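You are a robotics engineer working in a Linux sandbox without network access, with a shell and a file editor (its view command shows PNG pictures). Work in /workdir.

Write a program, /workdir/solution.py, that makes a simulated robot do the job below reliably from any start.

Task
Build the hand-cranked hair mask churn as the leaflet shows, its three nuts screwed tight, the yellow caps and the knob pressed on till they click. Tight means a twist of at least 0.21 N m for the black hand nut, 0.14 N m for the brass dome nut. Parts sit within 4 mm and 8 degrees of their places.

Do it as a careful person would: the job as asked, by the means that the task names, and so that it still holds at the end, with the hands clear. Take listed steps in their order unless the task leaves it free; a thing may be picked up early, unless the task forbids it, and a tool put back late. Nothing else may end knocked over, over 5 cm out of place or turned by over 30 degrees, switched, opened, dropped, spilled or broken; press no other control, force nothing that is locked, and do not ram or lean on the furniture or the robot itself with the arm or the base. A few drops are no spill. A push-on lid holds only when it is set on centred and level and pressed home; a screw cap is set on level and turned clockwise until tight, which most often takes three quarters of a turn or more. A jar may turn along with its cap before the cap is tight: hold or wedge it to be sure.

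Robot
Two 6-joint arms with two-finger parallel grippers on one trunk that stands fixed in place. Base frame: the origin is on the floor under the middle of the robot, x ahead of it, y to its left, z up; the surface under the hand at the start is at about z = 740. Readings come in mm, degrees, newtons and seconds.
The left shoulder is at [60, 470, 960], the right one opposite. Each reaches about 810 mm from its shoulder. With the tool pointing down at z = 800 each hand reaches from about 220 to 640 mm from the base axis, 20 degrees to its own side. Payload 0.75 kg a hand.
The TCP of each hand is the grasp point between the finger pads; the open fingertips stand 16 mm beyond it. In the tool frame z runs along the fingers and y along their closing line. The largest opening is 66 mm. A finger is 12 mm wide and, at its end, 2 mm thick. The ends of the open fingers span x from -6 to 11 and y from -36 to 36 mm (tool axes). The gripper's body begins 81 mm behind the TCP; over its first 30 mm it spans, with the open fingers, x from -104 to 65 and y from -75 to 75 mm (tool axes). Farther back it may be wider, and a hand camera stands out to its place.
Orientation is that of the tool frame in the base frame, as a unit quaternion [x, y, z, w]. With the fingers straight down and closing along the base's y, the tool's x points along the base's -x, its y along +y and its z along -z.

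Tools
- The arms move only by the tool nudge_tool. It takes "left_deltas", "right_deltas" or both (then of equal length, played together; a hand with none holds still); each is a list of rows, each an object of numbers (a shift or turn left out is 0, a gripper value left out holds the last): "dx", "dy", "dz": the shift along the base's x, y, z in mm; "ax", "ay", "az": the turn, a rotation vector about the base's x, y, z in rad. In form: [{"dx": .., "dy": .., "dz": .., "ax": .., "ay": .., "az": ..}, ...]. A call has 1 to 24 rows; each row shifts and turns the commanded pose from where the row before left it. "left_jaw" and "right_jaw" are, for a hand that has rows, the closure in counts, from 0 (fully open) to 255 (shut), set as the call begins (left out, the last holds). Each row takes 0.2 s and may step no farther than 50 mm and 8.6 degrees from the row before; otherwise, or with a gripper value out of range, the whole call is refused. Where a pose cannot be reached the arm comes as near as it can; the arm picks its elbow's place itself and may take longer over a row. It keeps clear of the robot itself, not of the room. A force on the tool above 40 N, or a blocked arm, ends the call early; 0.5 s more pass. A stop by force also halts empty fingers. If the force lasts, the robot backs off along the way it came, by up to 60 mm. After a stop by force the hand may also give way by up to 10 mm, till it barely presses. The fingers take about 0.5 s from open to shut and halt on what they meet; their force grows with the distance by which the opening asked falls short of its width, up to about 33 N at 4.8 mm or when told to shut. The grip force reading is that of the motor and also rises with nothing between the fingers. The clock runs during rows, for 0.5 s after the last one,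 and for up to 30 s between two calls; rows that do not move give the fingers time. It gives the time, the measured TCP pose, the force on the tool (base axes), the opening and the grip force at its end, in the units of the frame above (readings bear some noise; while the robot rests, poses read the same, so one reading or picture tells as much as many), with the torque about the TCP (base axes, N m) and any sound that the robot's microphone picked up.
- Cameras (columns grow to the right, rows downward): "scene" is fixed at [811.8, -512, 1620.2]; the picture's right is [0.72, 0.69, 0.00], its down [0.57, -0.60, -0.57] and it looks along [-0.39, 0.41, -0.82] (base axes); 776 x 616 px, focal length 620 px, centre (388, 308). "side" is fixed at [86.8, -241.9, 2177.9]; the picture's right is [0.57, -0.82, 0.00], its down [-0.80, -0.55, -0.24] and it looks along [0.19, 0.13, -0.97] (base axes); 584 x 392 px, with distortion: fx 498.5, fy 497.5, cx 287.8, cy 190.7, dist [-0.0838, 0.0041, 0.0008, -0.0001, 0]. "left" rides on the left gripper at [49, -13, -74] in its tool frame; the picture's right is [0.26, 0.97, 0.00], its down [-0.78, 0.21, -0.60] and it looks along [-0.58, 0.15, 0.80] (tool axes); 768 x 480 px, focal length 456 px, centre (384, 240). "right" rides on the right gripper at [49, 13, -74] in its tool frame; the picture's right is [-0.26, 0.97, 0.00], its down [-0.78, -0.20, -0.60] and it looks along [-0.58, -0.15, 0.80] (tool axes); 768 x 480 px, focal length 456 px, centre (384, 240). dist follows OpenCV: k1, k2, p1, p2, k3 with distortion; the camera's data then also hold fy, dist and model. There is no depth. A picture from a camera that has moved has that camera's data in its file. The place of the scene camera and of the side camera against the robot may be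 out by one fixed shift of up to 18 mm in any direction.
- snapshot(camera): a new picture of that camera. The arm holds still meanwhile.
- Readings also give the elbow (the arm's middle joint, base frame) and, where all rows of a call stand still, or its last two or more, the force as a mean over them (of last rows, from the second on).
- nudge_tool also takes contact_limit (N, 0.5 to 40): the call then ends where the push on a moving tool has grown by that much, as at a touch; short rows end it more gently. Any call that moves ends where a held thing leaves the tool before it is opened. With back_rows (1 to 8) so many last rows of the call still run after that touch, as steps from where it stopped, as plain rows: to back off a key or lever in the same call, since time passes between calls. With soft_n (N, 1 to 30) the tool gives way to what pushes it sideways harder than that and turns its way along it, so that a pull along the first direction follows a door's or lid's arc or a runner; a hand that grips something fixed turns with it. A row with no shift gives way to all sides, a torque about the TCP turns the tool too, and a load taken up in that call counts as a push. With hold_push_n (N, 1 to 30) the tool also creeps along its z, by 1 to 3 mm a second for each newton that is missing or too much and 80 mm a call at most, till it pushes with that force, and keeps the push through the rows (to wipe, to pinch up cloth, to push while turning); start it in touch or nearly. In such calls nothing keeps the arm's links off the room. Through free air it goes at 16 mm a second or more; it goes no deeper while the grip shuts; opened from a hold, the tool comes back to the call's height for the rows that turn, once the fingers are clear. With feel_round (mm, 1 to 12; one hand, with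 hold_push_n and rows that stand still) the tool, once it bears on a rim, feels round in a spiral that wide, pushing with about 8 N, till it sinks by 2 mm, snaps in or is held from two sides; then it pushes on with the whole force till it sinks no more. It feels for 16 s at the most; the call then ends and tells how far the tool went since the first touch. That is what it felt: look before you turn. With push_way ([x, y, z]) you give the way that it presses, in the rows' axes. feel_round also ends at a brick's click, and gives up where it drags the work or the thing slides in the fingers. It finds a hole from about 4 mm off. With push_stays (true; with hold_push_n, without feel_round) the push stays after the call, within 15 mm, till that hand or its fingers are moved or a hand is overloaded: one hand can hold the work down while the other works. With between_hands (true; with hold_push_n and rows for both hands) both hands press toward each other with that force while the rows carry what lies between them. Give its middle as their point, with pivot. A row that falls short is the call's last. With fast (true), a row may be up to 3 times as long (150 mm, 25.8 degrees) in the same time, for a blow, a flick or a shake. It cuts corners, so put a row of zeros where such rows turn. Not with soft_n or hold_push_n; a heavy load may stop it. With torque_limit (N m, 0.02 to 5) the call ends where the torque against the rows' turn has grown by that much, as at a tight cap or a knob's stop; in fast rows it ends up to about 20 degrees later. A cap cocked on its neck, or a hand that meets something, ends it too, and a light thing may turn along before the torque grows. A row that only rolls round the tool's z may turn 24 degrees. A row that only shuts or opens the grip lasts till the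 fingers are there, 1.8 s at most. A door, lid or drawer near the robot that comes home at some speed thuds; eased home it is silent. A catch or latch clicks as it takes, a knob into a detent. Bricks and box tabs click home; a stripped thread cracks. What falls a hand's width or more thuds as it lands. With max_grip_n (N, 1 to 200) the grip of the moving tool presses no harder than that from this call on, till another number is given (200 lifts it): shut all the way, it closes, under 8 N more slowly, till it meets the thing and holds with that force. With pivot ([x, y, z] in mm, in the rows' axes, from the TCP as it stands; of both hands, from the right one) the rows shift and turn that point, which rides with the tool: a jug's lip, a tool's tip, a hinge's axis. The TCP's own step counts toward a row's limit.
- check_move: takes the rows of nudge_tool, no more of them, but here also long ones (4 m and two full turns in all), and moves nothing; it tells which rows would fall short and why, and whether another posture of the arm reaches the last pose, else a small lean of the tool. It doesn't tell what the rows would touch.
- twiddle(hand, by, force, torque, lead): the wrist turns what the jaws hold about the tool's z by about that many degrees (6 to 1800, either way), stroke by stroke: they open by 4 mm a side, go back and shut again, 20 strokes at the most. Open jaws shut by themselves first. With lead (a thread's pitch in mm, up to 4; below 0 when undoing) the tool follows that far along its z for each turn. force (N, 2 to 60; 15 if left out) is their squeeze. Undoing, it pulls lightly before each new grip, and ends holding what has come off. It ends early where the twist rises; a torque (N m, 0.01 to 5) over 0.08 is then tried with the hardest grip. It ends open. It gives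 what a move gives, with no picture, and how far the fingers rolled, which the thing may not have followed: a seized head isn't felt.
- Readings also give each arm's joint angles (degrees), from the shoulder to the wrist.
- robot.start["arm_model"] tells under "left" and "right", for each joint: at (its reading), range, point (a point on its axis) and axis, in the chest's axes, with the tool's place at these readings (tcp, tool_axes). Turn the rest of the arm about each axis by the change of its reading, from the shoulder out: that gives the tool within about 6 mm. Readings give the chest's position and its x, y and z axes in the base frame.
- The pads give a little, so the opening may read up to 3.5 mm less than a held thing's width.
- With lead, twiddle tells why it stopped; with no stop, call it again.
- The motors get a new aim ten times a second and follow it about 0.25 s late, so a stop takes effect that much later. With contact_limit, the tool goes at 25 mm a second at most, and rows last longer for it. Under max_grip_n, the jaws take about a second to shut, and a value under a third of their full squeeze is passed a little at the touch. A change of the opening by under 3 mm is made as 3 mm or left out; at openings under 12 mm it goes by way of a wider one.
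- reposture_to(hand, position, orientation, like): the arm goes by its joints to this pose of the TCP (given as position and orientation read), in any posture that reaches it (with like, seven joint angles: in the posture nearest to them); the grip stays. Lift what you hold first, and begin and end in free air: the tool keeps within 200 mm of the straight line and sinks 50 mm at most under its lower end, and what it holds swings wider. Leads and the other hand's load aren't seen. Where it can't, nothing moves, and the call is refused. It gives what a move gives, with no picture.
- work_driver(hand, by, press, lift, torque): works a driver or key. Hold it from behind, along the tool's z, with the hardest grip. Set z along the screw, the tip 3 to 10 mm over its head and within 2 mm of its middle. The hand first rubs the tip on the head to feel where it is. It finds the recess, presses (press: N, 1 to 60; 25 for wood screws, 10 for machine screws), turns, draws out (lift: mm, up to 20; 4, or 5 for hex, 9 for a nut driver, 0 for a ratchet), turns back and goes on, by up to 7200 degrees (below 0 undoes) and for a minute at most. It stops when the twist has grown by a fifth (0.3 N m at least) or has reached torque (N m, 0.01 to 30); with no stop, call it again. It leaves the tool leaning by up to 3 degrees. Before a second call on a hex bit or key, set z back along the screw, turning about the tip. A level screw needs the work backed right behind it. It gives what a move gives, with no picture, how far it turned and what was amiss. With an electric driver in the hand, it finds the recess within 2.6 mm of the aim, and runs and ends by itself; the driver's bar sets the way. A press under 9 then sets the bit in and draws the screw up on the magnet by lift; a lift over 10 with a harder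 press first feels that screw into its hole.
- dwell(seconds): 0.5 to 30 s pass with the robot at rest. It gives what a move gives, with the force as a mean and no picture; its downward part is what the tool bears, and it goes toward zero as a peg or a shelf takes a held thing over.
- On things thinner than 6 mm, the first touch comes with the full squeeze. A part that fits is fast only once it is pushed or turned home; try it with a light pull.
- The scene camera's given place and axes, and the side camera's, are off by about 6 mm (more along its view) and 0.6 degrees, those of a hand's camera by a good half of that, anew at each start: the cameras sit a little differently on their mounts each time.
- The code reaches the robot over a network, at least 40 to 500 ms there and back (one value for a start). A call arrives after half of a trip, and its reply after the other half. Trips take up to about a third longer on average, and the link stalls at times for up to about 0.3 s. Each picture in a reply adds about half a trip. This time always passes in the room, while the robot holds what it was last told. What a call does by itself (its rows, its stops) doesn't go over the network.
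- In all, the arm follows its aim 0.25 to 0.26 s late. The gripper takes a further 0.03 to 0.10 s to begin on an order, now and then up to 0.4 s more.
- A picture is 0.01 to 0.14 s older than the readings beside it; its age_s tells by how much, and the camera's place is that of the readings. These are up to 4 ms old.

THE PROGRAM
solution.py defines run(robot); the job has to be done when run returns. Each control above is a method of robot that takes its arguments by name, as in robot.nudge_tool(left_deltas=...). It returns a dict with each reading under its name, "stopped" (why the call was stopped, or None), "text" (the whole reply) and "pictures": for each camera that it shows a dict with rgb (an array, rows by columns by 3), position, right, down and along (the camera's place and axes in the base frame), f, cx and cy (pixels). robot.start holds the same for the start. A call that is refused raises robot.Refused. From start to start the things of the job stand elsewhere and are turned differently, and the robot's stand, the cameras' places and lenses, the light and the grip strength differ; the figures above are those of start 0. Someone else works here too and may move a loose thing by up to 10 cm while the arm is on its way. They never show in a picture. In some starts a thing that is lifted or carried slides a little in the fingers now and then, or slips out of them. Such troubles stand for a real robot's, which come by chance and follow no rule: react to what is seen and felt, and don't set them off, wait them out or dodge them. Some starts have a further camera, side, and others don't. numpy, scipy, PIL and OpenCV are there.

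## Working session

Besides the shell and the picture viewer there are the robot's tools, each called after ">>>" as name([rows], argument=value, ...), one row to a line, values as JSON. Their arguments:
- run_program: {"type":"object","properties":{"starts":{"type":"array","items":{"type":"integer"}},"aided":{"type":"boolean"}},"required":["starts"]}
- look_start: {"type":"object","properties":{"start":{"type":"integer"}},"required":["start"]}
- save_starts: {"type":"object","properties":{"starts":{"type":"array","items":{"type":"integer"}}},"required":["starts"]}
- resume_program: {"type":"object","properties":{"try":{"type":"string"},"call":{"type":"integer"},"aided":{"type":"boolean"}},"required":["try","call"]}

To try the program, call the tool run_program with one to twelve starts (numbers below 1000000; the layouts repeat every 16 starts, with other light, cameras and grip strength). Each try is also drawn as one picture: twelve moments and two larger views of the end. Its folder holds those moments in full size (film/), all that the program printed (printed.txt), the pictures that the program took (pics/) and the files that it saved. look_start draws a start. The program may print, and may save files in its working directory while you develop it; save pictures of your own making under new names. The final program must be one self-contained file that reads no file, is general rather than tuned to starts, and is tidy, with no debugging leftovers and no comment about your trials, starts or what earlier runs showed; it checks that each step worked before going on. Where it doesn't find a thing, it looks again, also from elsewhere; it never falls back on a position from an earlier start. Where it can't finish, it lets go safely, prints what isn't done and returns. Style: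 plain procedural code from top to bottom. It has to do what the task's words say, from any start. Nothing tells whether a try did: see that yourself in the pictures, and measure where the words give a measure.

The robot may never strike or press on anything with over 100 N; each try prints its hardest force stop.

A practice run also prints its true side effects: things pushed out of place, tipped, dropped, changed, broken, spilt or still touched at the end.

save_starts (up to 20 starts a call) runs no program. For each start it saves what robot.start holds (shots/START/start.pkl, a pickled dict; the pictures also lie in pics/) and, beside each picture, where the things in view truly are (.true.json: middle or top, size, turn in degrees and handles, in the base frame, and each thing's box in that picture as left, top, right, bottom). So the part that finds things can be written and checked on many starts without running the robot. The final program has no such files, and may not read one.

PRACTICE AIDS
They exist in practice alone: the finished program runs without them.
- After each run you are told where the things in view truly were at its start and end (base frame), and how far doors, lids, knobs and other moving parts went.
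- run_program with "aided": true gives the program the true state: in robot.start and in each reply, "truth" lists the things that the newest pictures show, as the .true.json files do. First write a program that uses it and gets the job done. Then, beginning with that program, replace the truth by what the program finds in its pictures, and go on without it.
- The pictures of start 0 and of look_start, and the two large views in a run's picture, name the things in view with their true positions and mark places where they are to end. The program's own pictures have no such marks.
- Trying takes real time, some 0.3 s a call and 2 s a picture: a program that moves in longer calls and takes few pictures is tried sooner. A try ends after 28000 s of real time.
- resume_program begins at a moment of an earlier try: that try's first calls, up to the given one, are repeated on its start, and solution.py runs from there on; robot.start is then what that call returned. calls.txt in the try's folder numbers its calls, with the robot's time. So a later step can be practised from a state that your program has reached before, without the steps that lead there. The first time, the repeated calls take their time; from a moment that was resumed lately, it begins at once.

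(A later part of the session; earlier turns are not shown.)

```bash
cd /workdir; cat src/s1*.py src/s2*.py src/s4*.py
```

```text
"""Builds the hand-cranked hair mask churn with two arms and their hand cameras.

Lengths are in mm, angles in radians unless a name says degrees. A pose is a 4x4 matrix. A part's frame has its origin in the
middle of its underside and z up; the frame of the base, whose x runs towards the ring, is also that of the whole churn.
"""
import cv2
import numpy as np
from scipy.spatial.transform import Rotation

DEG = np.pi / 180
UP = np.array([0., 0., 1.])
link = None


class Trouble(Exception):
    """A step did not work out."""


# ---------------------------------------------------------------- geometry

def rot(a, i, j):
    """The turn by one angle or many that takes axis i towards axis j."""
    R = np.zeros(np.shape(a) + (3, 3)) + np.eye(3)
    R[..., i, i] = R[..., j, j] = np.cos(a)
    R[..., j, i], R[..., i, j] = np.sin(a), -np.sin(a)
    return R


def rot_y(a):
    return rot(a, 2, 0)


def rot_z(a):
    return rot(a, 0, 1)


def turn(vector):
    return cv2.Rodrigues(np.array(vector, float))[0]


def turn_vector(R):
    return Rotation.from_matrix(R).as_rotvec()


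def pose(R, p):
    T = np.zeros(np.broadcast_shapes(np.shape(R)[:-2], np.shape(p)[:-1]) + (4, 4))
    T[..., :3, :3], T[..., :3, 3], T[..., 3, 3] = R, p, 1
    return T


def at(x, y, z, yaw=0.):
    return pose(rot_z(yaw), [x, y, z])


def inverse(T):
    return np.linalg.inv(T)


def apply(T, points):
    """One pose applied to points, or many poses to the same points."""
    shift = T[..., None, :3, 3] if np.ndim(points) == 2 else T[..., :3, 3]
    return np.asarray(points, float) @ np.swapaxes(T[..., :3, :3], -1, -2) + shift


def shifted(T, shift):
    return pose(T[..., :3, :3], T[..., :3, 3] + shift)


def twist(x, about):
    """The motion that shifts by x[:3] and turns by x[3:] about a point."""
    R = turn(x[3:])
    return pose(R, about + x[:3] - R @ about)


def untwist(motion, about):
    return np.r_[apply(motion, about) - about, turn_vector(motion[:3, :3])]


def norm(v):
    return np.linalg.norm(v, axis=-1)


def unit(v):
    return v / np.maximum(norm(v), 1e-9)[..., None]


def wrap(a, period=2 * np.pi):
    return (a + period / 2) % period - period / 2


def heading(T):
    return np.arctan2(T[1, 0] - T[0, 1], T[0, 0] + T[1, 1])


def lean(T):
    return np.arccos(np.clip(T[..., 2, 2], -1, 1))
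# ---------------------------------------------------------------- shapes

def circle(r, x=0., y=0.):
    a = np.linspace(0, 2 * np.pi, int(np.clip(6 * r, 24, 120)), endpoint=False)
    n = np.c_[np.cos(a), np.sin(a)]
    return dict(p=n * r + [x, y], n=n, centre=np.array([x, y]), r=r)


def polygon(corners, step=1.):
    corners = np.array(corners, float)
    p, n = [], []
    for a, b in zip(corners, np.roll(corners, -1, 0)):
        k = max(1, round(norm(b - a) / step))
        p.append(a + (np.arange(k)[:, None] + .5) / k * (b - a))
        n.append(np.tile(unit(b - a)[::-1] * [1, -1], (k, 1)))
    return dict(p=np.vstack(p), n=np.vstack(n), corners=corners)


def box(length, width, x=0., y=0., step=1., yaw=0.):
    corners = np.array([[-1, -1], [1, -1], [1, 1], [-1, 1]]) * [length / 2, width / 2]
    return polygon(corners @ rot_z(-yaw)[:2, :2] + [x, y], step)


def lobed(r, depth, lobes):
    a = np.arange(6 * lobes) * np.pi / 3 / lobes
    return polygon(np.c_[np.cos(a), np.sin(a)] * (r + depth * np.cos(lobes * a))[:, None], 3)


def toothed(teeth, flank):
    """The outline of a gear with a tooth on its x axis; flank lists radius and half width from root to tip."""
    tooth = np.vstack([np.array(flank) * [1, -1], flank[::-1]])
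    return polygon(np.vstack([tooth @ rot_z(-2 * np.pi * k / teeth)[:2, :2] for k in range(teeth)]), 2)


def arc_ended(r, width):
    a = np.linspace(-1, 1, 5) * np.arcsin(width / 2 / r)
    arc = r * np.c_[np.cos(a), np.sin(a)]
    return polygon(np.vstack([arc, -arc]), 1.5)


def solid(outline, z0, z1, holes=(), top=0., foot=0., steel=False):
    """An upright prism; top and foot round its edges off (None: that edge is not looked for)."""
    s = dict(outline=outline, z0=z0, z1=z1, holes=holes, top=top, foot=foot, steel=steel)
    if any('corners' in o for o in (outline, *holes)):
        low = outline['p'].min(0) - 3
        size = outline['p'].max(0) + 3 - low
        scale = min(6., 900 / size.max())
        mask = np.zeros((size * scale).astype(int)[::-1] + 1, np.uint8)
        for o in (outline, *holes):
            cv2.fillPoly(mask, [np.int32((o.get('corners', o['p']) - low) * scale * 16)], int(o is outline), shift=4)
        s.update(mask=cv2.erode(mask, np.ones((5, 5))), low=low, scale=scale)
    return s


def pin(r, z0, z1, x=0., chamfer=1.5):
    return [solid(circle(r, x), z0, z1 - chamfer, steel=True),
            solid(circle(r - chamfer, x), z1 - chamfer, z1, foot=None, steel=True)]


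def wire_loops(reach, z0, z1, r):
    ends = [((6, z0), (reach - 3, z0)), ((reach, z0 + 3), (reach, z1 - 3)), ((6, z1), (reach - 3, z1))]
    return [dict(rod=[rot_z(k * np.pi / 2) @ [x, 0, z] for x, z in pair], r=r, steel=True) for k in range(4) for pair in ends]


def kind(name, colour, solids, **facts):
    """A kind of part. It looks the same after a turn by period degrees (0: after any) and can rest at the tilts in rests."""
    skin = []
    for s in solids:
        if 'rod' in s:
            skin.append(np.linspace(*s['rod'], 6) * [1.1, 1.1, 1])
        else:
            rim = s['outline']['p'][::max(1, round(3 / np.median(norm(np.diff(s['outline']['p'], axis=0)))))]
            skin += [np.c_[rim, np.full(len(rim), z)] for z in np.linspace(s['z0'], s['z1'], int((s['z1'] - s['z0']) / 8) + 2)]
    skin = np.vstack(skin)
    middle = (skin.min(0) + skin.max(0)) / 2
    return dict(dict(count=1, period=0, rests=(0,), name=name, colour=colour, solids=solids, skin=skin, middle=middle, height=skin[:, 2].max(),
                     size=norm(skin - middle).max()), **facts)


def moved(part, motion):
    return dict(part, T=motion @ part['T'])


def middle(part):
    return apply(part['T'], part['middle'])


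KINDS = {k['name']: k for k in (
    kind('mat', 'mat', [solid(box(800, 320, step=5), -8, 0, top=2.5, foot=None)], period=180),
    kind('base', 'green', [solid(box(250, 130, step=3), 0, 18, top=5.3, foot=6.5), solid(circle(59.4, 25), 18, 22.8, [circle(54.7, 25)]),
                  *pin(4, 18, 120, 105), *pin(4, 18, 120, -105)], period=360),
    kind('pot', 'cream', [solid(circle(54), 0, 3.6, top=None, foot=2.4), solid(circle(51), 3.5, 3.7, foot=None),
                          solid(circle(54), 3.6, 66.6, [circle(51)], top=None, foot=None), solid(circle(54), 66.6, 69, [circle(51)]),
                          solid(circle(53.3), 69, 70, [circle(51.5)], foot=None)]),
    kind('bar', 'blue', [solid(arc_ended(49.5, 24), 0, 11), *pin(3, 11, 40, 20), *pin(3, 11, 40, -20)], period=180),
    kind('paddle', 'steel', [solid(circle(5.9), 0, 82), solid(box(7.8, 7.8), 82, 95), *pin(3.5, 95, 103, chamfer=1),
                    *wire_loops(16.5, 6, 44.6, 1.8)], count=2, period=90, rests=(0, 90)),
    kind('sleeve', 'black', [solid(circle(10), 0, 82, [circle(4.4)])], count=2),
    kind('bridge', 'green', [solid(box(240, 50, step=2), 0, 8, [circle(4.4, 105), circle(4.4, -105), circle(9.5, 5), circle(9.5, 45)]),
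                    *pin(4, 8, 71, -45)], period=360),
    kind('nut', 'black', [solid(circle(7.7), 0, 4, [circle(4.3)]), solid(lobed(14.5, .5, 8), 4, 15.9, [circle(4.3)], top=1.7, foot=1.25),
                 solid(circle(13.07), 15.9, 16, [circle(4.3)], foot=None)], count=2, period=45, rests=(0, 180)),
    kind('collar', 'steel', [solid(circle(12), 0, 8, [circle(4.4)])]),
    kind('bush', 'brass', [solid(circle(8.9), 0, 6.5, [circle(6.4)]), solid(circle(14), 6.5, 14.5, [circle(6.4)])], count=2,
         rests=(0, 54, 90, 180)),
    kind('gear', 'white', [solid(toothed(10, [(14.8, 2.46), (19.7, 2.7), (23.5, .83)]), 0, 12, [box(8.6, 8.6)])], count=2,
         period=180, teeth=10),
    kind('cap', 'yellow', [solid(circle(9), 0, 11, [circle(3.5)], top=None), solid(circle(9), 8, 14, top=2.2, foot=None)],
         count=2, rests=(0, 90, 180)),
    kind('big gear', 'red', [solid(toothed(15, [(24.85, 2.5), (29.8, 2.65), (33.5, .83)]), 0, 12), solid(circle(12), 12, 34),
                      solid(box(15.5, 15.5), 34, 44, [circle(4.4)])], period=360, teeth=15),
    kind('crank', 'steel', [solid(circle(15.9), 0, 10, [box(16.6, 16.6)]), solid(box(41, 17.5, 33.5), 0, 9.1, top=1),
                   *pin(4, 9.1, 26, 45)], period=360),
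    kind('knob', 'brown', [solid(circle(11), 0, 28, [circle(5)], top=None), solid(circle(11), 24, 32, top=3, foot=None)],
         rests=(0, 90, 180)),
    kind('dome nut', 'brass', [solid(circle(11.8), 0, 14, [circle(4.3)], top=None), solid(circle(11.8), 10, 17, top=2.7, foot=None)],
         rests=(0, 90, 180)))}
# ---------------------------------------------------------------- arms

SIDE = {'left': 1, 'right': -1}
SHOULDER = {hand: np.array([60, 470. * side, 960]) for hand, side in SIDE.items()}
UPPER_ARM, FOREARM, HAND = np.array([59.55, 0, 300]), 300., 199.8
DOWN = np.diag([-1., 1, -1])
RUN_UP = np.array([.3, .9, .5, .4, .4, .3]) * DEG
STIFFNESS = np.array([2, 5.3, 3.5, 1.2, 2.1, 1]) * 1000 / DEG
MOUNT = {hand: pose(rot_z(165.1 * DEG * side) @ rot_y(36.6 * DEG) @ rot_z(-90 * DEG), [48.7, -12.8 * side, -74.4])
         for hand, side in SIDE.items()}
FINGER = np.array([[8.42, 0, 15.37], [8.32, 1.5, 15.77], [-1.33, -.15, 15], [-.79, 1.5, 14],
                   [18.12, 6.5, -38.07], [19.32, 25.3, -38.77], [-19.67, 4.9, -35.83], [-13.19, 19, -40.95]])
KNUCKLE = np.array([[x, y, z] for x, z in ((19, -38), (28.5, -49), (31.5, -60), (-24, -45), (-24, -75), (20, -72)) for y in (5, 34)])
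arms, things, sounds = {}, {}, []


def chain(hand, q):
    """The tool's pose as the robot reckons it from joint angles q, with a point on each joint's axis and the axes."""
    waist = rot_z(q[0])
    upper = waist @ rot_y(q[1])
    fore = upper @ rot_y(q[2])
    rolled = fore @ rot_z(q[3])
    tool = rolled @ rot_y(q[4]) @ rot_z(q[5])
    elbow = SHOULDER[hand] + upper @ UPPER_ARM
    wrist = elbow + fore[:, 2] * FOREARM
    return (pose(tool, wrist + tool[:, 2] * HAND), np.array([SHOULDER[hand], SHOULDER[hand], elbow, wrist, wrist, wrist]),
            np.array([UP, waist[:, 1], waist[:, 1], fore[:, 2], rolled[:, 1], tool[:, 2]]))


def solve_chain(hand, T):
    """The joint angles for one pose or many, with the arm stretched out towards those that lie too far."""
    w = T[..., :3, 3] - T[..., :3, 2] * HAND - SHOULDER[hand]
    upper, crook = norm(UPPER_ARM), np.arctan2(UPPER_ARM[0], UPPER_ARM[2])
    bend = np.arccos(np.clip((norm(w) ** 2 - upper ** 2 - FOREARM ** 2) / (2 * upper * FOREARM), -1, 1))
    waist = np.arctan2(w[..., 1], w[..., 0])
    lift = np.arctan2(norm(w[..., :2]), w[..., 2]) - np.arctan2(FOREARM * np.sin(bend), upper + FOREARM * np.cos(bend)) - crook
    M = rot_y(-lift - bend - crook) @ rot_z(-waist) @ T[..., :3, :3]
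    return np.stack([waist, lift, bend + crook, np.arctan2(M[..., 1, 2], M[..., 0, 2]), lean(M),
                     np.arctan2(M[..., 2, 1], -M[..., 2, 0])], -1)


def set_errors(hand, errors):
    """An arm's error figures are six offsets of its joints' readings and a twist of its shoulder."""
    arms[hand].update(errors=errors, offsets=errors[:6], stand=twist(errors[6:], SHOULDER[hand]))


def tool_at(hand, q):
    """The tool's true pose at joint readings q."""
    return arms[hand]['stand'] @ chain(hand, q + arms[hand]['offsets'])[0]


def joints_for(hand, T):
    """The joint readings at which the tool truly is at T."""
    return solve_chain(hand, inverse(arms[hand]['stand']) @ T) - arms[hand]['offsets']


def note(reply):
    """Takes the readings of a reply in."""
    for hand, side in SIDE.items():
        read = chain(hand, np.delete(reply[hand + '_joint angles'], 2) * DEG * [-side, 1, 1, -side, 1, -side])[0]
        q = solve_chain(hand, shifted(read, (reply[hand + '_position'] - read[:3, 3]) / 2))
        arms[hand].update(q=q, T=tool_at(hand, q), width=reply[hand + '_width'], force=np.array(reply[hand + '_contact_force']))
    sounds.extend(line for line in reply['text'].splitlines() if line.startswith('heard'))
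    return reply


def row(step):
    return dict(zip(('dx', 'dy', 'dz', 'ax', 'ay', 'az'), map(float, step)))


def send(rows, jaw=None, **options):
    """Plays the rows of one hand or both and tells whether they were played to their end; notices when a held part is gone."""
    if jaw is not None:
        options.update({hand + '_jaw': int(np.clip(round(255 * (1 - jaw / 66)), 0, 255)) for hand in rows})
    for first in range(0, max(map(len, rows.values())), 24):
        try:
            reply = note(link.nudge_tool(**{hand + '_deltas': rows[hand][first:first + 24] for hand in rows}, **options))
        except link.Refused:
            return False
        for hand in rows:
            arm = arms[hand]
            if arm['held'] and (arm['width'] < 1 or 'left the tool' in (reply['stopped'] or '')):
                key = arm['held']
                arm.update(held=None, slack=np.zeros(6))
                things[key].update(T=held_pose(hand), lost=True)
                raise Trouble(f'the {key} has slipped out of the {hand} hand')
        if reply['stopped'] or 'out of reach' in reply['text']:
            return False
    return True


def held_pose(hand):
    return arms[hand]['T'] @ arms[hand]['grip']


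def in_place(hand, rows, **options):
    """Plays rows that leave the aims of all joints but the last as they are."""
    arm = arms[hand]
    aim = arm['q'] + arm['slack']
    through = send({hand: rows}, **options)
    arm['slack'] = np.r_[(aim - arm['q'])[:5], 0]
    return through


def set_jaw(hand, width, **options):
    in_place(hand, [row([0])], jaw=width, **options)


def friction(hand, q):
    """How far each joint trails its aim; at the shoulder that grows with the reach."""
    wrist = chain(hand, q)[1][3]
    return np.array([.15, .1 + .0016 * norm((wrist - SHOULDER[hand])[:2]), .42, .18, .25, .1]) * DEG


def aim_for(hand, q):
    """The pose that has to be commanded for the joints to sag to the readings q."""
    T, points, axes = chain(hand, q)
    levers = (np.cross(UP, apply(T, [0, 0, -100]) - points) * axes).sum(1)
    return chain(hand, q - levers * np.array([0, .65, .52, 2, 1.3, 0]) * DEG / 300)[0]


def rows_along(hand, path, pace):
    """The rows that lead an arm through a list of joint readings, each joint's aim ahead by what its friction takes."""
    q, slack = arms[hand]['q'], arms[hand]['slack']
    aim, lead, rows = aim_for(hand, q + slack), np.clip(slack / friction(hand, q), -1, 1), []
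    for goal in path:
        travel = norm(tool_at(hand, goal)[:3, 3] - tool_at(hand, q)[:3, 3])
        count = int(max(travel / pace, np.abs((goal - q) * [1, 1, 1, 1, 1, .7]).sum() / (7.5 * DEG))) + 1
        step = (goal - q) / count
        for _ in range(count):
            q, lead = q + step, np.clip(lead + step / (.08 * DEG), -1, 1)
            T = aim_for(hand, q + friction(hand, q) * lead)
            move = np.r_[T[:3, 3] - aim[:3, 3], turn_vector(T[:3, :3] @ aim[:3, :3].T)]
            pieces = int(max(norm(move[:3]) / 48, norm(move[3:]) / (8.4 * DEG))) + 1
            rows += [row(move / pieces)] * pieces
            aim = T
    return rows, friction(hand, q) * lead


def follow(paths, pace=30., rest=0, touching=False, may_stop=False, **options):
    """Leads one arm or both along paths of joint readings, and keeps track of how far their aims lie from where they are."""
    plans = {hand: rows_along(hand, path, pace) for hand, path in paths.items()}
    length = max(len(rows) for rows, _ in plans.values()) + rest
    through = send({hand: rows + [row([0])] * (length - len(rows)) for hand, (rows, _) in plans.items()}, **options)
    for hand, (_, lead) in plans.items():
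        arms[hand]['slack'] = through * (lead + touching * (paths[hand][-1] - arms[hand]['q']))
    if not through and not may_stop:
        raise Trouble(f'the {" or ".join(paths)} hand was stopped on its way')


def straight(hand, start, end, step=25.):
    """Joint angles along the straight way between two poses."""
    move = untwist(end @ inverse(start), start[:3, 3])
    count = int(max(norm(move[:3]) / step, norm(move[3:]) / (7 * DEG))) + 1
    return [joints_for(hand, twist(move * k / count, start[:3, 3]) @ start) for k in range(1, count + 1)]


def go(hand, T, **options):
    follow({hand: straight(hand, arms[hand]['T'], T)}, **options)


def nudge(hand, way, **options):
    go(hand, shifted(arms[hand]['T'], way), **options)


def roll(hand, to, pace=23, **options):
    """Turns the last joint alone to a reading, by pace degrees a row; tells whether it got there."""
    arm = arms[hand]
    angle = to - arm['q'][5]
    count = int(abs(angle) / (pace * DEG)) + 1
    step = aim_for(hand, arm['q'] + arm['slack'])[:3, 2] * angle / count
    return in_place(hand, [row([0, 0, 0, *step])] * count, **options)


def line_up(hand, T, way, points, within, run_up):
    """Brings the tool to T, with each joint's friction taken up in the sense in which it turns to go on along a way.

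    It comes again, making up for the mean of its misses, while some points of the tool lie farther than within from their lines.
    """
    arm, q = arms[hand], joints_for(hand, T)
    start = q - run_up * RUN_UP * np.sign(joints_for(hand, shifted(T, 10 * way)) - q)
    for count in range(1, 7):
        path = straight(hand, arm['T'], tool_at(hand, start)) + list(np.linspace(start, q, 4 * run_up + 1)) + [q]
        follow({hand: path}, pace=16)
        miss = apply(T, points) - apply(arm['T'], points)
        if norm(np.cross(miss, way)).max() < within and np.abs(miss @ way).max() < 3:
            break
        arm['slack'] = arm['slack'] + (1 - 1 / count) * (q - arm['q'])


def bear(hand, T, force):
    """Aims the tool at T, and beyond by as much as its joints give under a straight downward push with that force."""
    q = joints_for(hand, T)
    read, points, axes = chain(hand, q)
    torques = (np.cross(apply(read, [0, 0, 12]) - points, -force * UP) * axes).sum(1)
    follow({hand: [q + torques / STIFFNESS]}, pace=5, rest=3, touching=True, may_stop=True)


def finger_corners(corners, width):
    return [(corners + [0, width / 2, 0]) * [1, side, 1] for side in (-1, 1)]


def look(hand):
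    return make_view(hand, link.snapshot(camera=hand)['pictures'][hand])


def make_view(hand, picture):
    arm = arms[hand]
    view = dict(image=cv2.GaussianBlur(np.float32(picture['rgb']), (0, 0), .8), f=picture['f'], hand=hand, q=arm['q'],
                centre=np.array([picture['cx'] - .5, picture['cy'] - .5]), tool=arm['T'], T=arm['T'] @ arm['mount'])
    mask_fingers(view, arm['width'])
    return view


def mask_fingers(view, width):
    """Marks the pixels of a view that the fingers leave free."""
    covered = np.zeros(view['image'].shape[:2], np.uint8)
    for corners in finger_corners(FINGER, width) + finger_corners(KNUCKLE, width):
        cv2.fillConvexPoly(covered, cv2.convexHull(np.int32(project(view, apply(view['tool'], corners)))), 1)
    view['free'] = cv2.dilate(covered, np.ones((9, 9))) == 0


def measure_mount(hand, views):
    """Finds where the camera sits on the hand from the outlines of the open fingers."""
    image = np.max([view['image'] for view in views], 0)
    view = dict(image=image, f=views[0]['f'], centre=views[0]['centre'], T=MOUNT[hand], free=np.ones(image.shape[:2], bool))
    spread, t = np.array([2.5, 2.5, 2.5, .005, .005, .005]), np.linspace(.03, .97, 24)[:, None]
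    for reach in (14, 10, 7, 5, 3, 2, 1.5, 1.5):
        parts = []
        for corners in finger_corners(FINGER, 66):
            uv = project(view, corners)
            hull = cv2.convexHull(np.float32(uv), returnPoints=False)[:, 0]
            for a, b in zip(hull, np.roll(hull, -1)):
                if min(a, b) < 4:
                    points = (corners[a] + t * (corners[b] - corners[a]))[::1 if norm(uv[b] - uv[a]) > 20 else 8]
                    parts.append(np.c_[points, np.tile(unit(uv[b] - uv[a])[::-1] * [1, -1], (len(points), 1))])
        parts = np.vstack(parts)
        parts = parts[in_picture(view, project(view, parts[:, :3])) & (parts[:, 2] > -22)]
        line = dict(points=parts[:, :3], uv=project(view, parts[:, :3]), n=parts[:, 3:])
        span = int(2 * reach) + 2
        grey = profiles(image, line['uv'], line['n'], span).mean(2)
        rise = np.maximum(grey[:, 2:] - grey[:, :-2], 0) ** 3 / (grey[:, :-2] + 8) + 1e-9
        offset = rise @ np.arange(1 - span, span) / rise.sum(1)
        eye = view['T'][:3, 3]
        A, so_far, x = -sensitivity(view, line, eye), untwist(view['T'] @ inverse(MOUNT[hand]), MOUNT[hand][:3, 3]), np.zeros(6)
        for _ in range(5):
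            weight = 1 / (1 + ((offset - A @ x) / (.5 * reach)) ** 2)
            x = np.linalg.solve(A.T @ (A * weight[:, None]) + np.diag(spread ** -2), A.T @ (weight * offset) - so_far / spread ** 2)
        view['T'] = twist(x, eye) @ view['T']
    arms[hand]['mount'] = view['T']
    return np.median(np.abs(offset - A @ x))


def start_arms():
    for hand in SIDE:
        arms[hand] = dict(mount=MOUNT[hand], slack=np.zeros(6), cast=np.zeros(2), held=None)
        set_errors(hand, np.zeros(12))
    note(link.start)
```

```bash
cd /workdir; cat src/s7*.py src/s9*.py
```

```text
# ---------------------------------------------------------------- planning

def block(low, high, step=11.):
    axes = [np.linspace(a, b, int((b - a) / step) + 2) for a, b in zip(low, high)]
    points = np.stack(np.meshgrid(*axes), -1).reshape(-1, 3)
    return points[((points == low) | (points == high)).any(1)]


def wireframe(corners, step):
    return np.vstack([np.linspace(a, b, int(norm(b - a) / step) + 2) for i, a in enumerate(corners) for b in corners[:i]])


def thinned(points, cell):
    return points[np.unique(np.round(points / cell), axis=0, return_index=True)[1]]


BODY = thinned(np.vstack([block([-24, -75, -115], [24, 75, -81]), block([-35, -35, -240], [35, 35, -81]),
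                          block([-104, -28, -135], [-30, 28, -84]), block([24, -25, -98], [66, 25, -70])]), 8)
CLAW = np.vstack([FINGER, thinned(wireframe(FINGER, 2), 4), thinned(wireframe(KNUCKLE, 4), 8)])
MAP_CORNER, MAP_CELL = np.array([0., -800.]), 2.
MAP = np.stack(np.meshgrid(np.arange(450), np.arange(800), indexing='ij'), -1) * MAP_CELL + MAP_CORNER
# The ribs and pegs of the mat, on which parts are laid out.
HOLDERS = kind('holders', 'mat', [solid(box(8, 58, u, 103), 0, 8) for u in (-90, 90)] +
               [solid(circle(4, u, v), 0, 30) for u, v in ((200, 28), (275, 28), (350, 48), (350, 113))])
# The front edge (x, z) of the shelf that carries the arms, and the balls round the hand (centre, radius) that have to clear it.
SHELF, GUARDS = (144, 834), np.array([[0, 38, -55, 81], [0, -38, -55, 81], [-144, 0, -110, 35], [0, 0, -118, 108]])
REACH = 588.
TILTS = np.arange(-50, 101, 5)
PARK = {hand: pose(DOWN, [290, 400 * side, 1040]) for hand, side in SIDE.items()}
# Where a kind is gripped: x, y, height of the fingertips, how far they reach past its axis, width, step of the closing direction.
HOLDS = {'base': [(x, 0, z, 6, 8, 15) for x in (105, -105) for z in (40, 70, 95, 110.5)],
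         'pot': [(0, y, 42, 10, 3, 15) for y in (52.5, -52.5)],
         'bar': [(x, 0, 22, 9, 6, 15) for x in (20, -20)],
         'paddle': [(0, 0, 62, 8, 12, 15)],
         'sleeve': [(0, 0, 58, 10, 20, 15)],
         'bridge': [(x, 0, -2, 6, 50, 180) for x in (-5, -15, 5, 15)],
         'nut': [(0, 0, z, 5, 29, 15) for z in (4, 6)],
         'collar': [(0, 0, z, 3, 24, 15) for z in (1, 3)],
         'bush': [(0, 0, z, 3, 28, 15) for z in (7, 9)],
         'gear': [(0, 0, z, 4, 47, 36) for z in (2, 4)],
         'cap': [(0, 0, z, 5, 18, 15) for z in (2, 4)],
         'big gear': [(0, 0, 16, 8, 24, 15)],
         'crank': [(0, 0, z, 4, 32, 15) for z in (1, 3)],
         'knob': [(0, 0, 12, 6, 22, 15)],
         'dome nut': [(0, 0, z, 6, 24, 15) for z in (3, 6)]}
failed_grips = []


def grasps(name, tilts):
    """The tool's poses in a part's frame at which it can be gripped, and a cost for each. A tilt above 0 lowers the camera."""
    found, costs = [], []
    for x, y, low, past, _, step in HOLDS[name]:
        yaws = np.arange(0, 360, step) + 90 * (name == 'gear')
        tilt, yaw = (a.ravel() * DEG for a in np.meshgrid(tilts, yaws))
        R = rot_y(-tilt) @ DOWN
        centre = np.outer(low + past * np.cos(tilt) + 5 * np.abs(np.sin(tilt)), UP) + [0, y, 0]
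        found.append(pose(rot_z(yaw), [x, 0, 0]) @ pose(R, centre - R @ [3 * ('nut' not in name), 0, 15.5 - past]))
        costs.append(np.abs(tilt / DEG - 12) / 30 + .5 * (low > HOLDS[name][0][2]) + np.abs(x - HOLDS[name][0][0]) / 30 * (name == 'bridge'))
    return np.vstack(found), np.concatenate(costs)


def opening(name):
    return min(max(HOLDS[name][0][4] + 12, 18), 59)


def cells(points):
    index = np.round((points[..., :2] - MAP_CORNER) / MAP_CELL).astype(int)
    return np.clip(index[..., 0], 0, MAP.shape[0] - 1), np.clip(index[..., 1], 0, MAP.shape[1] - 1)


def heights(parts):
    """A map of the heights of the table, the leaflet, the wall and some parts."""
    if 'mat' not in things:
        return np.full(MAP.shape[:2], MAT + 122, np.float32)
    x, y = np.moveaxis(MAP - things['mat']['T'][:2, 3], -1, 0)
    H = np.where((x > 260) | (x < -230), TABLE + 50, floor(MAP))
    H = np.where((x > 195) & (np.abs(y) < 270), TABLE + 30 + 1.3 * (x - 195), H)
    H = np.float32(np.where(y < -622, 2000, np.where(MAP[..., 0] < SHELF[0] + 30, SHELF[1] + 30, H)))
    shapes = []
    for part in (*parts, dict(HOLDERS, T=things['mat']['T'])):
        for s in part['solids'] * (part['name'] != 'mat'):
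            rim = s['rod'] if 'rod' in s else [np.r_[p, z] for p in s['outline']['p'][::2] for z in (s['z0'], s['z1'])]
            points = apply(part['T'], np.array(rim))
            shapes.append((points[:, 2].max(), points, 'rod' in s or any(hole.get('r', 0) > 30 for hole in s['holes'])))
    drawn = np.zeros_like(H)
    for top, points, hollow in sorted(shapes, key=lambda shape: shape[0]):
        hull = cv2.convexHull(np.int32((points[:, 1::-1] - MAP_CORNER[::-1]) / MAP_CELL * 16))
        if hollow:
            cv2.polylines(drawn, [hull], True, top, 1, shift=4)
        else:
            cv2.fillConvexPoly(drawn, hull, top, shift=4)
    return np.maximum(H, drawn)


def grown(H, margin):
    size = 2 * round(margin / MAP_CELL) + 1
    return cv2.dilate(H, cv2.getStructuringElement(cv2.MORPH_ELLIPSE, (size, size)))


def headroom(H, T, points):
    """For each pose, how far the lowest of some points that ride with it lies above a map of heights."""
    W = apply(T, points)
    return (W[..., 2] - H[cells(W)]).min(-1)


def strain(hand, T):
    """How awkward tool poses are for an arm; infinite where it cannot take them."""
    q = joints_for(hand, T) / DEG
    wrist = norm(apply(inverse(arms[hand]['stand']) @ T, [0, 0, -HAND]) - SHOULDER[hand])
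    clear = (norm(np.maximum(apply(T, GUARDS[:, :3])[..., ::2] - SHELF, 0)) > GUARDS[:, 3]).all(-1)
    able = (clear & (wrist < REACH) & (wrist > 230) & (q[..., 1] < 67) & (q[..., 2] < 160) & (np.abs(q[..., 3]) < 115) &
            (q[..., 4] > 18) & (q[..., 4] < 118) & (np.abs(q[..., 5]) < 160))
    cost = ((np.maximum(wrist - 535, 0) / 35) ** 2 + (q[..., 3] / 70) ** 2 + (q[..., 5] / 110) ** 2 +
            (np.maximum(45 - q[..., 4], 0) / 20) ** 2)
    return np.where(able, cost, np.inf)


def grip_costs(hand, T, part, others, rise):
    """What it costs to grip a part among others with the tool at each of the poses T, and to go up from there by rise."""
    cost = np.maximum(strain(hand, T), strain(hand, shifted(T, UP * rise)) - 1.5)
    for failed in failed_grips:
        cost += 3 * (norm(T[:, :3, 3] - failed[:3, 3]) < 25) * ((T[:, :3, :3] * failed[:3, :3]).sum((1, 2)) > 2.7)
    able = np.flatnonzero(np.isfinite(cost))
    fingers = np.vstack(finger_corners(CLAW, opening(part['name'])))
    around, every = heights(others), heights([*others, part])
    for H, points, least, penalty in ((grown(every, 2), fingers, 0, np.inf), (grown(every, 8), BODY, 5, np.inf),
                                      (grown(around, 5), fingers, -.1, 1.), (grown(around, 16), BODY, 14, .7)):
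        for batch in np.array_split(able, len(able) // 400 + 1):
            cost[batch] += np.where(headroom(H, T[batch], points) < least, penalty, 0)
        able = able[np.isfinite(cost[able])]
    return cost


def apart(key):
    return [part for name, part in things.items() if name != key]


def turned(T, period):
    """The poses that look like T for a part with this period."""
    return T @ pose(rot_z(np.arange(0, 360, period or 15) * DEG), np.zeros(3))


def plan_grip(key, start, goals, rise, tilts=TILTS):
    """The cost, hand and grasp that best take a part from its pose start to one of some goals, and that goal."""
    part, best = things[key], (np.inf,)
    G, own = grasps(part['name'], tilts)
    for hand in SIDE:
        cost = own + grip_costs(hand, start @ G, dict(part, T=start), apart(key), 50)
        able = np.flatnonzero(np.isfinite(cost))
        if len(able):
            T = (goals[:, None] @ G[able]).reshape(-1, 4, 4)
            total = cost[able] + 1.5 * grip_costs(hand, T, dict(part, T=goals[0]), apart(key), rise).reshape(len(goals), -1)
            i, j = np.unravel_index(total.argmin(), total.shape)
            best = min(best, (total[i, j], hand, G[able[j]], goals[i]), key=lambda plan: plan[0])
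    return best


def outer_points(hand, width=0):
    """Points on the outside of a hand, opened at least to a width, and of what it holds, in the tool's frame."""
    arm = arms[hand]
    points = [BODY, *finger_corners(CLAW[::3], max(arm['width'], width))]
    return np.vstack(points + ([apply(arm['grip'], things[arm['held']]['skin'])] if arm['held'] else []))


def travel(hand, T, jaw=None):
    """Takes a hand, with what it holds, to a pose: straight up, across where that clears everything, and straight down."""
    arm = arms[hand]
    points = outer_points(hand, jaw or 0)
    H = grown(heights(apart(arm['held'])), 14)
    ways = []
    for up, down, via in np.ndindex(7, 7, 2):
        ends = shifted(arm['T'], UP * up * 25), shifted(T, UP * down * 25)
        detour = [shifted(PARK[hand], [70, -200 * SIDE[hand], 0])] * via
        q = joints_for(hand, np.array([ends[0], *detour, ends[1]]))
        if (up == 0 or np.isfinite(strain(hand, ends[0]))) and (down == 0 or np.isfinite(strain(hand, ends[1]))):
            ways.append((up + down + 5 * via, up, down, ends, q))
    best = (-np.inf,)
    for _, up, down, ends, q in sorted(ways, key=lambda way: way[0]):
        samples = np.vstack([np.linspace(a, b, int(np.abs(b - a).max() / (2.5 * DEG)) + 2) for a, b in zip(q, q[1:])])
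        room = headroom(H, np.array([tool_at(hand, sample) for sample in samples]), points).min()
        best = max(best, (room, up, down, ends, q), key=lambda way: way[0])
        if room > 16:
            break
    room, up, down, ends, q = best
    if room < 0:
        raise Trouble(f'the {hand} hand has no clear way')
    if up:
        go(hand, ends[0], pace=20)
    path = list(q[1:]) + straight(hand, ends[1], T) * (down > 0)
    follow({hand: path}, pace=24 if arm['held'] else 36, rest=1, jaw=None if arm['held'] else jaw)


def park(hand):
    if norm(arms[hand]['T'][:3, 3] - PARK[hand][:3, 3]) > 15:
        travel(hand, PARK[hand])


def other(hand):
    return 'left' if hand == 'right' else 'right'


def sighting(hand, point, yaw, distance):
    """The pose, as upright as the arm's reach allows, from which a hand's camera sees a point from a distance or a little more."""
    outwards = unit(np.r_[point[:2] - SHOULDER[hand][:2], 0])
    R = np.array([turn(np.cross(outwards, UP) * tilt * DEG) for tilt in range(0, 60, 5)]) @ rot_z(-SIDE[hand] * yaw * DEG) @ DOWN
    H = grown(heights(list(things.values())), 14)
    for more in (0, 30, 60):
        T = pose(R, point - R @ apply(MOUNT[hand], (distance + more) * unit(np.array([0, -.2, 1]))))
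        able = np.flatnonzero((strain(hand, T) < 4) & (headroom(H, T, outer_points(hand, 66)) > 16))
        if len(able):
            return T[able[0]]
    return None


def vantage(hand, near, point, radius):
    """The pose, close to near and turned like it, from which a hand's camera best sees what lies round a point, past its fingers and load."""
    arm, R = arms[hand], near[:3, :3]
    rays = unit(np.array([(u, v, 1) for u in (0, -.2, .2, -.4, .4) for v in (-.1, -.25)]))
    distances = np.repeat(np.arange(110, 260, 20.) + radius, len(rays))
    T = pose(R, point - apply(arm['mount'], np.tile(rays, (8, 1)) * distances[:, None]) @ R.T)
    room = headroom(grown(heights(apart(arm['held'])), 14), T, outer_points(hand, 66 * (not arm['held'])))
    able = np.flatnonzero((room > 16) & np.isfinite(strain(hand, T)))
    if not len(able):
        raise Trouble(f'the {hand} hand has no place to look from')
    ring = point + np.c_[circle(radius)['p'][::3], np.ones(len(circle(radius)['p'][::3]))]
    view = dict(T=arm['mount'], tool=np.eye(4), f=456, centre=np.array([384, 240]), image=np.zeros((480, 768)))
    mask_fingers(view, arm['width'] if arm['held'] else 66)
    costs = []
    for i in able:
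        shown, eye = in_picture(view, project(view, apply(inverse(T[i]), ring))), apply(T[i], arm['mount'][:3, 3])
        for key, part in things.items():
            back = inverse(T[i] @ arm['grip'] if key == arm['held'] else part['T'])
            if key == arm['held'] or (part.get('seat') is not None and norm(middle(part) - point) < 150):
                shown &= ~hidden(part['solids'], apply(back, ring), apply(back, eye))
        costs.append(distances[i] + 250 * (1 - shown.mean()) + 3 * (i % len(rays)) + .5 * norm(T[i, :3, 3] - near[:3, 3]))
    return T[able[np.argmin(costs)]]
# ---------------------------------------------------------------- moving the churn within reach

STUD_TOPS, AXLE_TOP = [(-105, 0, 120), (105, 0, 120)], (-45, 0, 171)


def stretch(T, points):
    """For poses of the base, the longest way from the nearer shoulder to the wrist of an upright hand over one of some points."""
    wrists = apply(T, np.array(points) + [0, 0, HAND + 20])
    return np.minimum(*(norm(wrists - shoulder) for shoulder in SHOULDER.values())).max(-1)


def between(A, B, share):
    return twist(share * untwist(B @ inverse(A), A[:3, 3]), A[:3, 3]) @ A


def base_site(points):
    """The pose to which the base can be slid, clear of the loose parts, that brings some of its points best within reach."""
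    T = things['base']['T']
    H = grown(heights([part for key, part in things.items() if key not in built()]), 6)
    if 'bridge' not in built():
        H = np.maximum(H, heights([dict(things['bridge'], solids=[solid(box(130, 82), 0, 8)])]))
    rim = np.insert(things['base']['solids'][0]['outline']['p'], 2, 0, 1)
    askew = wrap(heading(T) - heading(things['mat']['T']), np.pi)
    x, y, share = (a.ravel() for a in np.meshgrid(np.arange(-120, 30, 3.), np.arange(-135, 136, 3.), [0, .5, 1]))
    moves = np.c_[x, y, -share * askew]

    def along(moves, t):
        return pose(rot_z(heading(T) + t * moves[:, 2]), T[:3, 3] + t * moves * [1, 1, 0])

    cost = np.maximum(stretch(along(moves, 1), points), 565) + .03 * norm(moves[:, :2]) + 20 * np.abs(askew) * (1 - share)
    moves = moves[np.argsort(cost)]
    at_start = (H[cells(apply(T, rim))] > MAT + 1).sum()
    for batch in np.array_split(moves, len(moves) // 500):
        for t in (1, .8, .6, .4, .2):
            batch = batch[(H[cells(apply(along(batch, t), rim))] > MAT + 1).sum(1) <= at_start * (1.2 - t) * 1.25]
        if len(batch):
            return along(batch, 1)[0]
    return T


def bring_within_reach(points):
    """Slides the base, where that helps upright hands to get over some of its points."""
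    site, now = base_site(points), stretch(things['base']['T'], points)
    if now > 575 and stretch(site, points) < now - 4:
        slide_base(site)


def slide_base(goal):
    """Slides the base with both hands, which grip the studs or the nuts on them."""
    start, grips = things['base']['T'], {}
    for hand, side in SIDE.items():
        stud = max(apply(start, STUD_TOPS), key=lambda point: side * point[1])
        key = next((key for key in ('nut', 'nut 2') if key in built() and norm(middle(things[key]) - stud) < 20), 'base')
        G, own = grasps(things[key]['name'], np.arange(-10, 46, 5))
        T = things[key]['T'] @ G
        cost = own + np.where(norm(T[:, :2, 3] - stud[:2]) < 30, 0, np.inf) + grip_costs(hand, T, things[key], apart(key), 40)
        move_churn(goal @ inverse(start))
        cost += grip_costs(hand, things[key]['T'] @ G, things[key], apart(key), 40)
        move_churn(start @ inverse(goal))
        if not np.isfinite(cost.min()):
            raise Trouble('the base cannot be gripped')
        grips[hand] = key, G[cost.argmin()]
    for hand, (key, grasp) in grips.items():
        T = things[key]['T'] @ grasp
        travel(hand, vantage(hand, T, T[:3, 3], 20), jaw=66)
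        need_churn(look(hand))
        close_in(hand, things[key]['T'] @ grasp, opening(things[key]['name']))
    send({hand: [row([0])] for hand in SIDE}, jaw=0, max_grip_n=200)
    start, tools = things['base']['T'], {hand: arms[hand]['T'] for hand in SIDE}
    count = int(norm(apply(goal, STUD_TOPS) - apply(start, STUD_TOPS)).max() / 4) + 2
    aims, lag = [between(start, goal, k / count) for k in range(count + 1)], dict(left=0, right=0)
    for _ in range(3):
        follow({hand: [joints_for(hand, shifted(T @ inverse(start) @ tools[hand], 6 * UP + lag[hand])) for T in aims] for hand in SIDE},
               touching=True, rest=2)
        miss = {hand: ((goal @ inverse(start) @ tools[hand])[:3, 3] - arms[hand]['T'][:3, 3]) * [1, 1, 0] for hand in SIDE}
        if max(map(norm, miss.values())) < 2.5:
            break
        aims, lag = [goal], {hand: lag[hand] + .8 * miss[hand] for hand in SIDE}
    follow({hand: [joints_for(hand, pose(arms[hand]['T'][:3, :3], [*arms[hand]['T'][:2, 3], tools[hand][2, 3]]))] for hand in SIDE}, rest=1)
    was, now = (np.array([T[:3, 3] * [1, 1, 0] for T in poses]) for poses in (tools.values(), [arms[hand]['T'] for hand in SIDE]))
    angle = np.arctan2(*(now[0] - now[1])[1::-1]) - np.arctan2(*(was[0] - was[1])[1::-1])
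    move_churn(twist(np.r_[(now - was).mean(0), UP * angle], was.mean(0)))
    for hand, (key, _) in grips.items():
        set_jaw(hand, opening(things[key]['name']) + 6)
    for hand in SIDE:
        T = arms[hand]['T']
        travel(hand, vantage(hand, T, T[:3, 3], 20), jaw=66)
        check_churn(look(hand))
```

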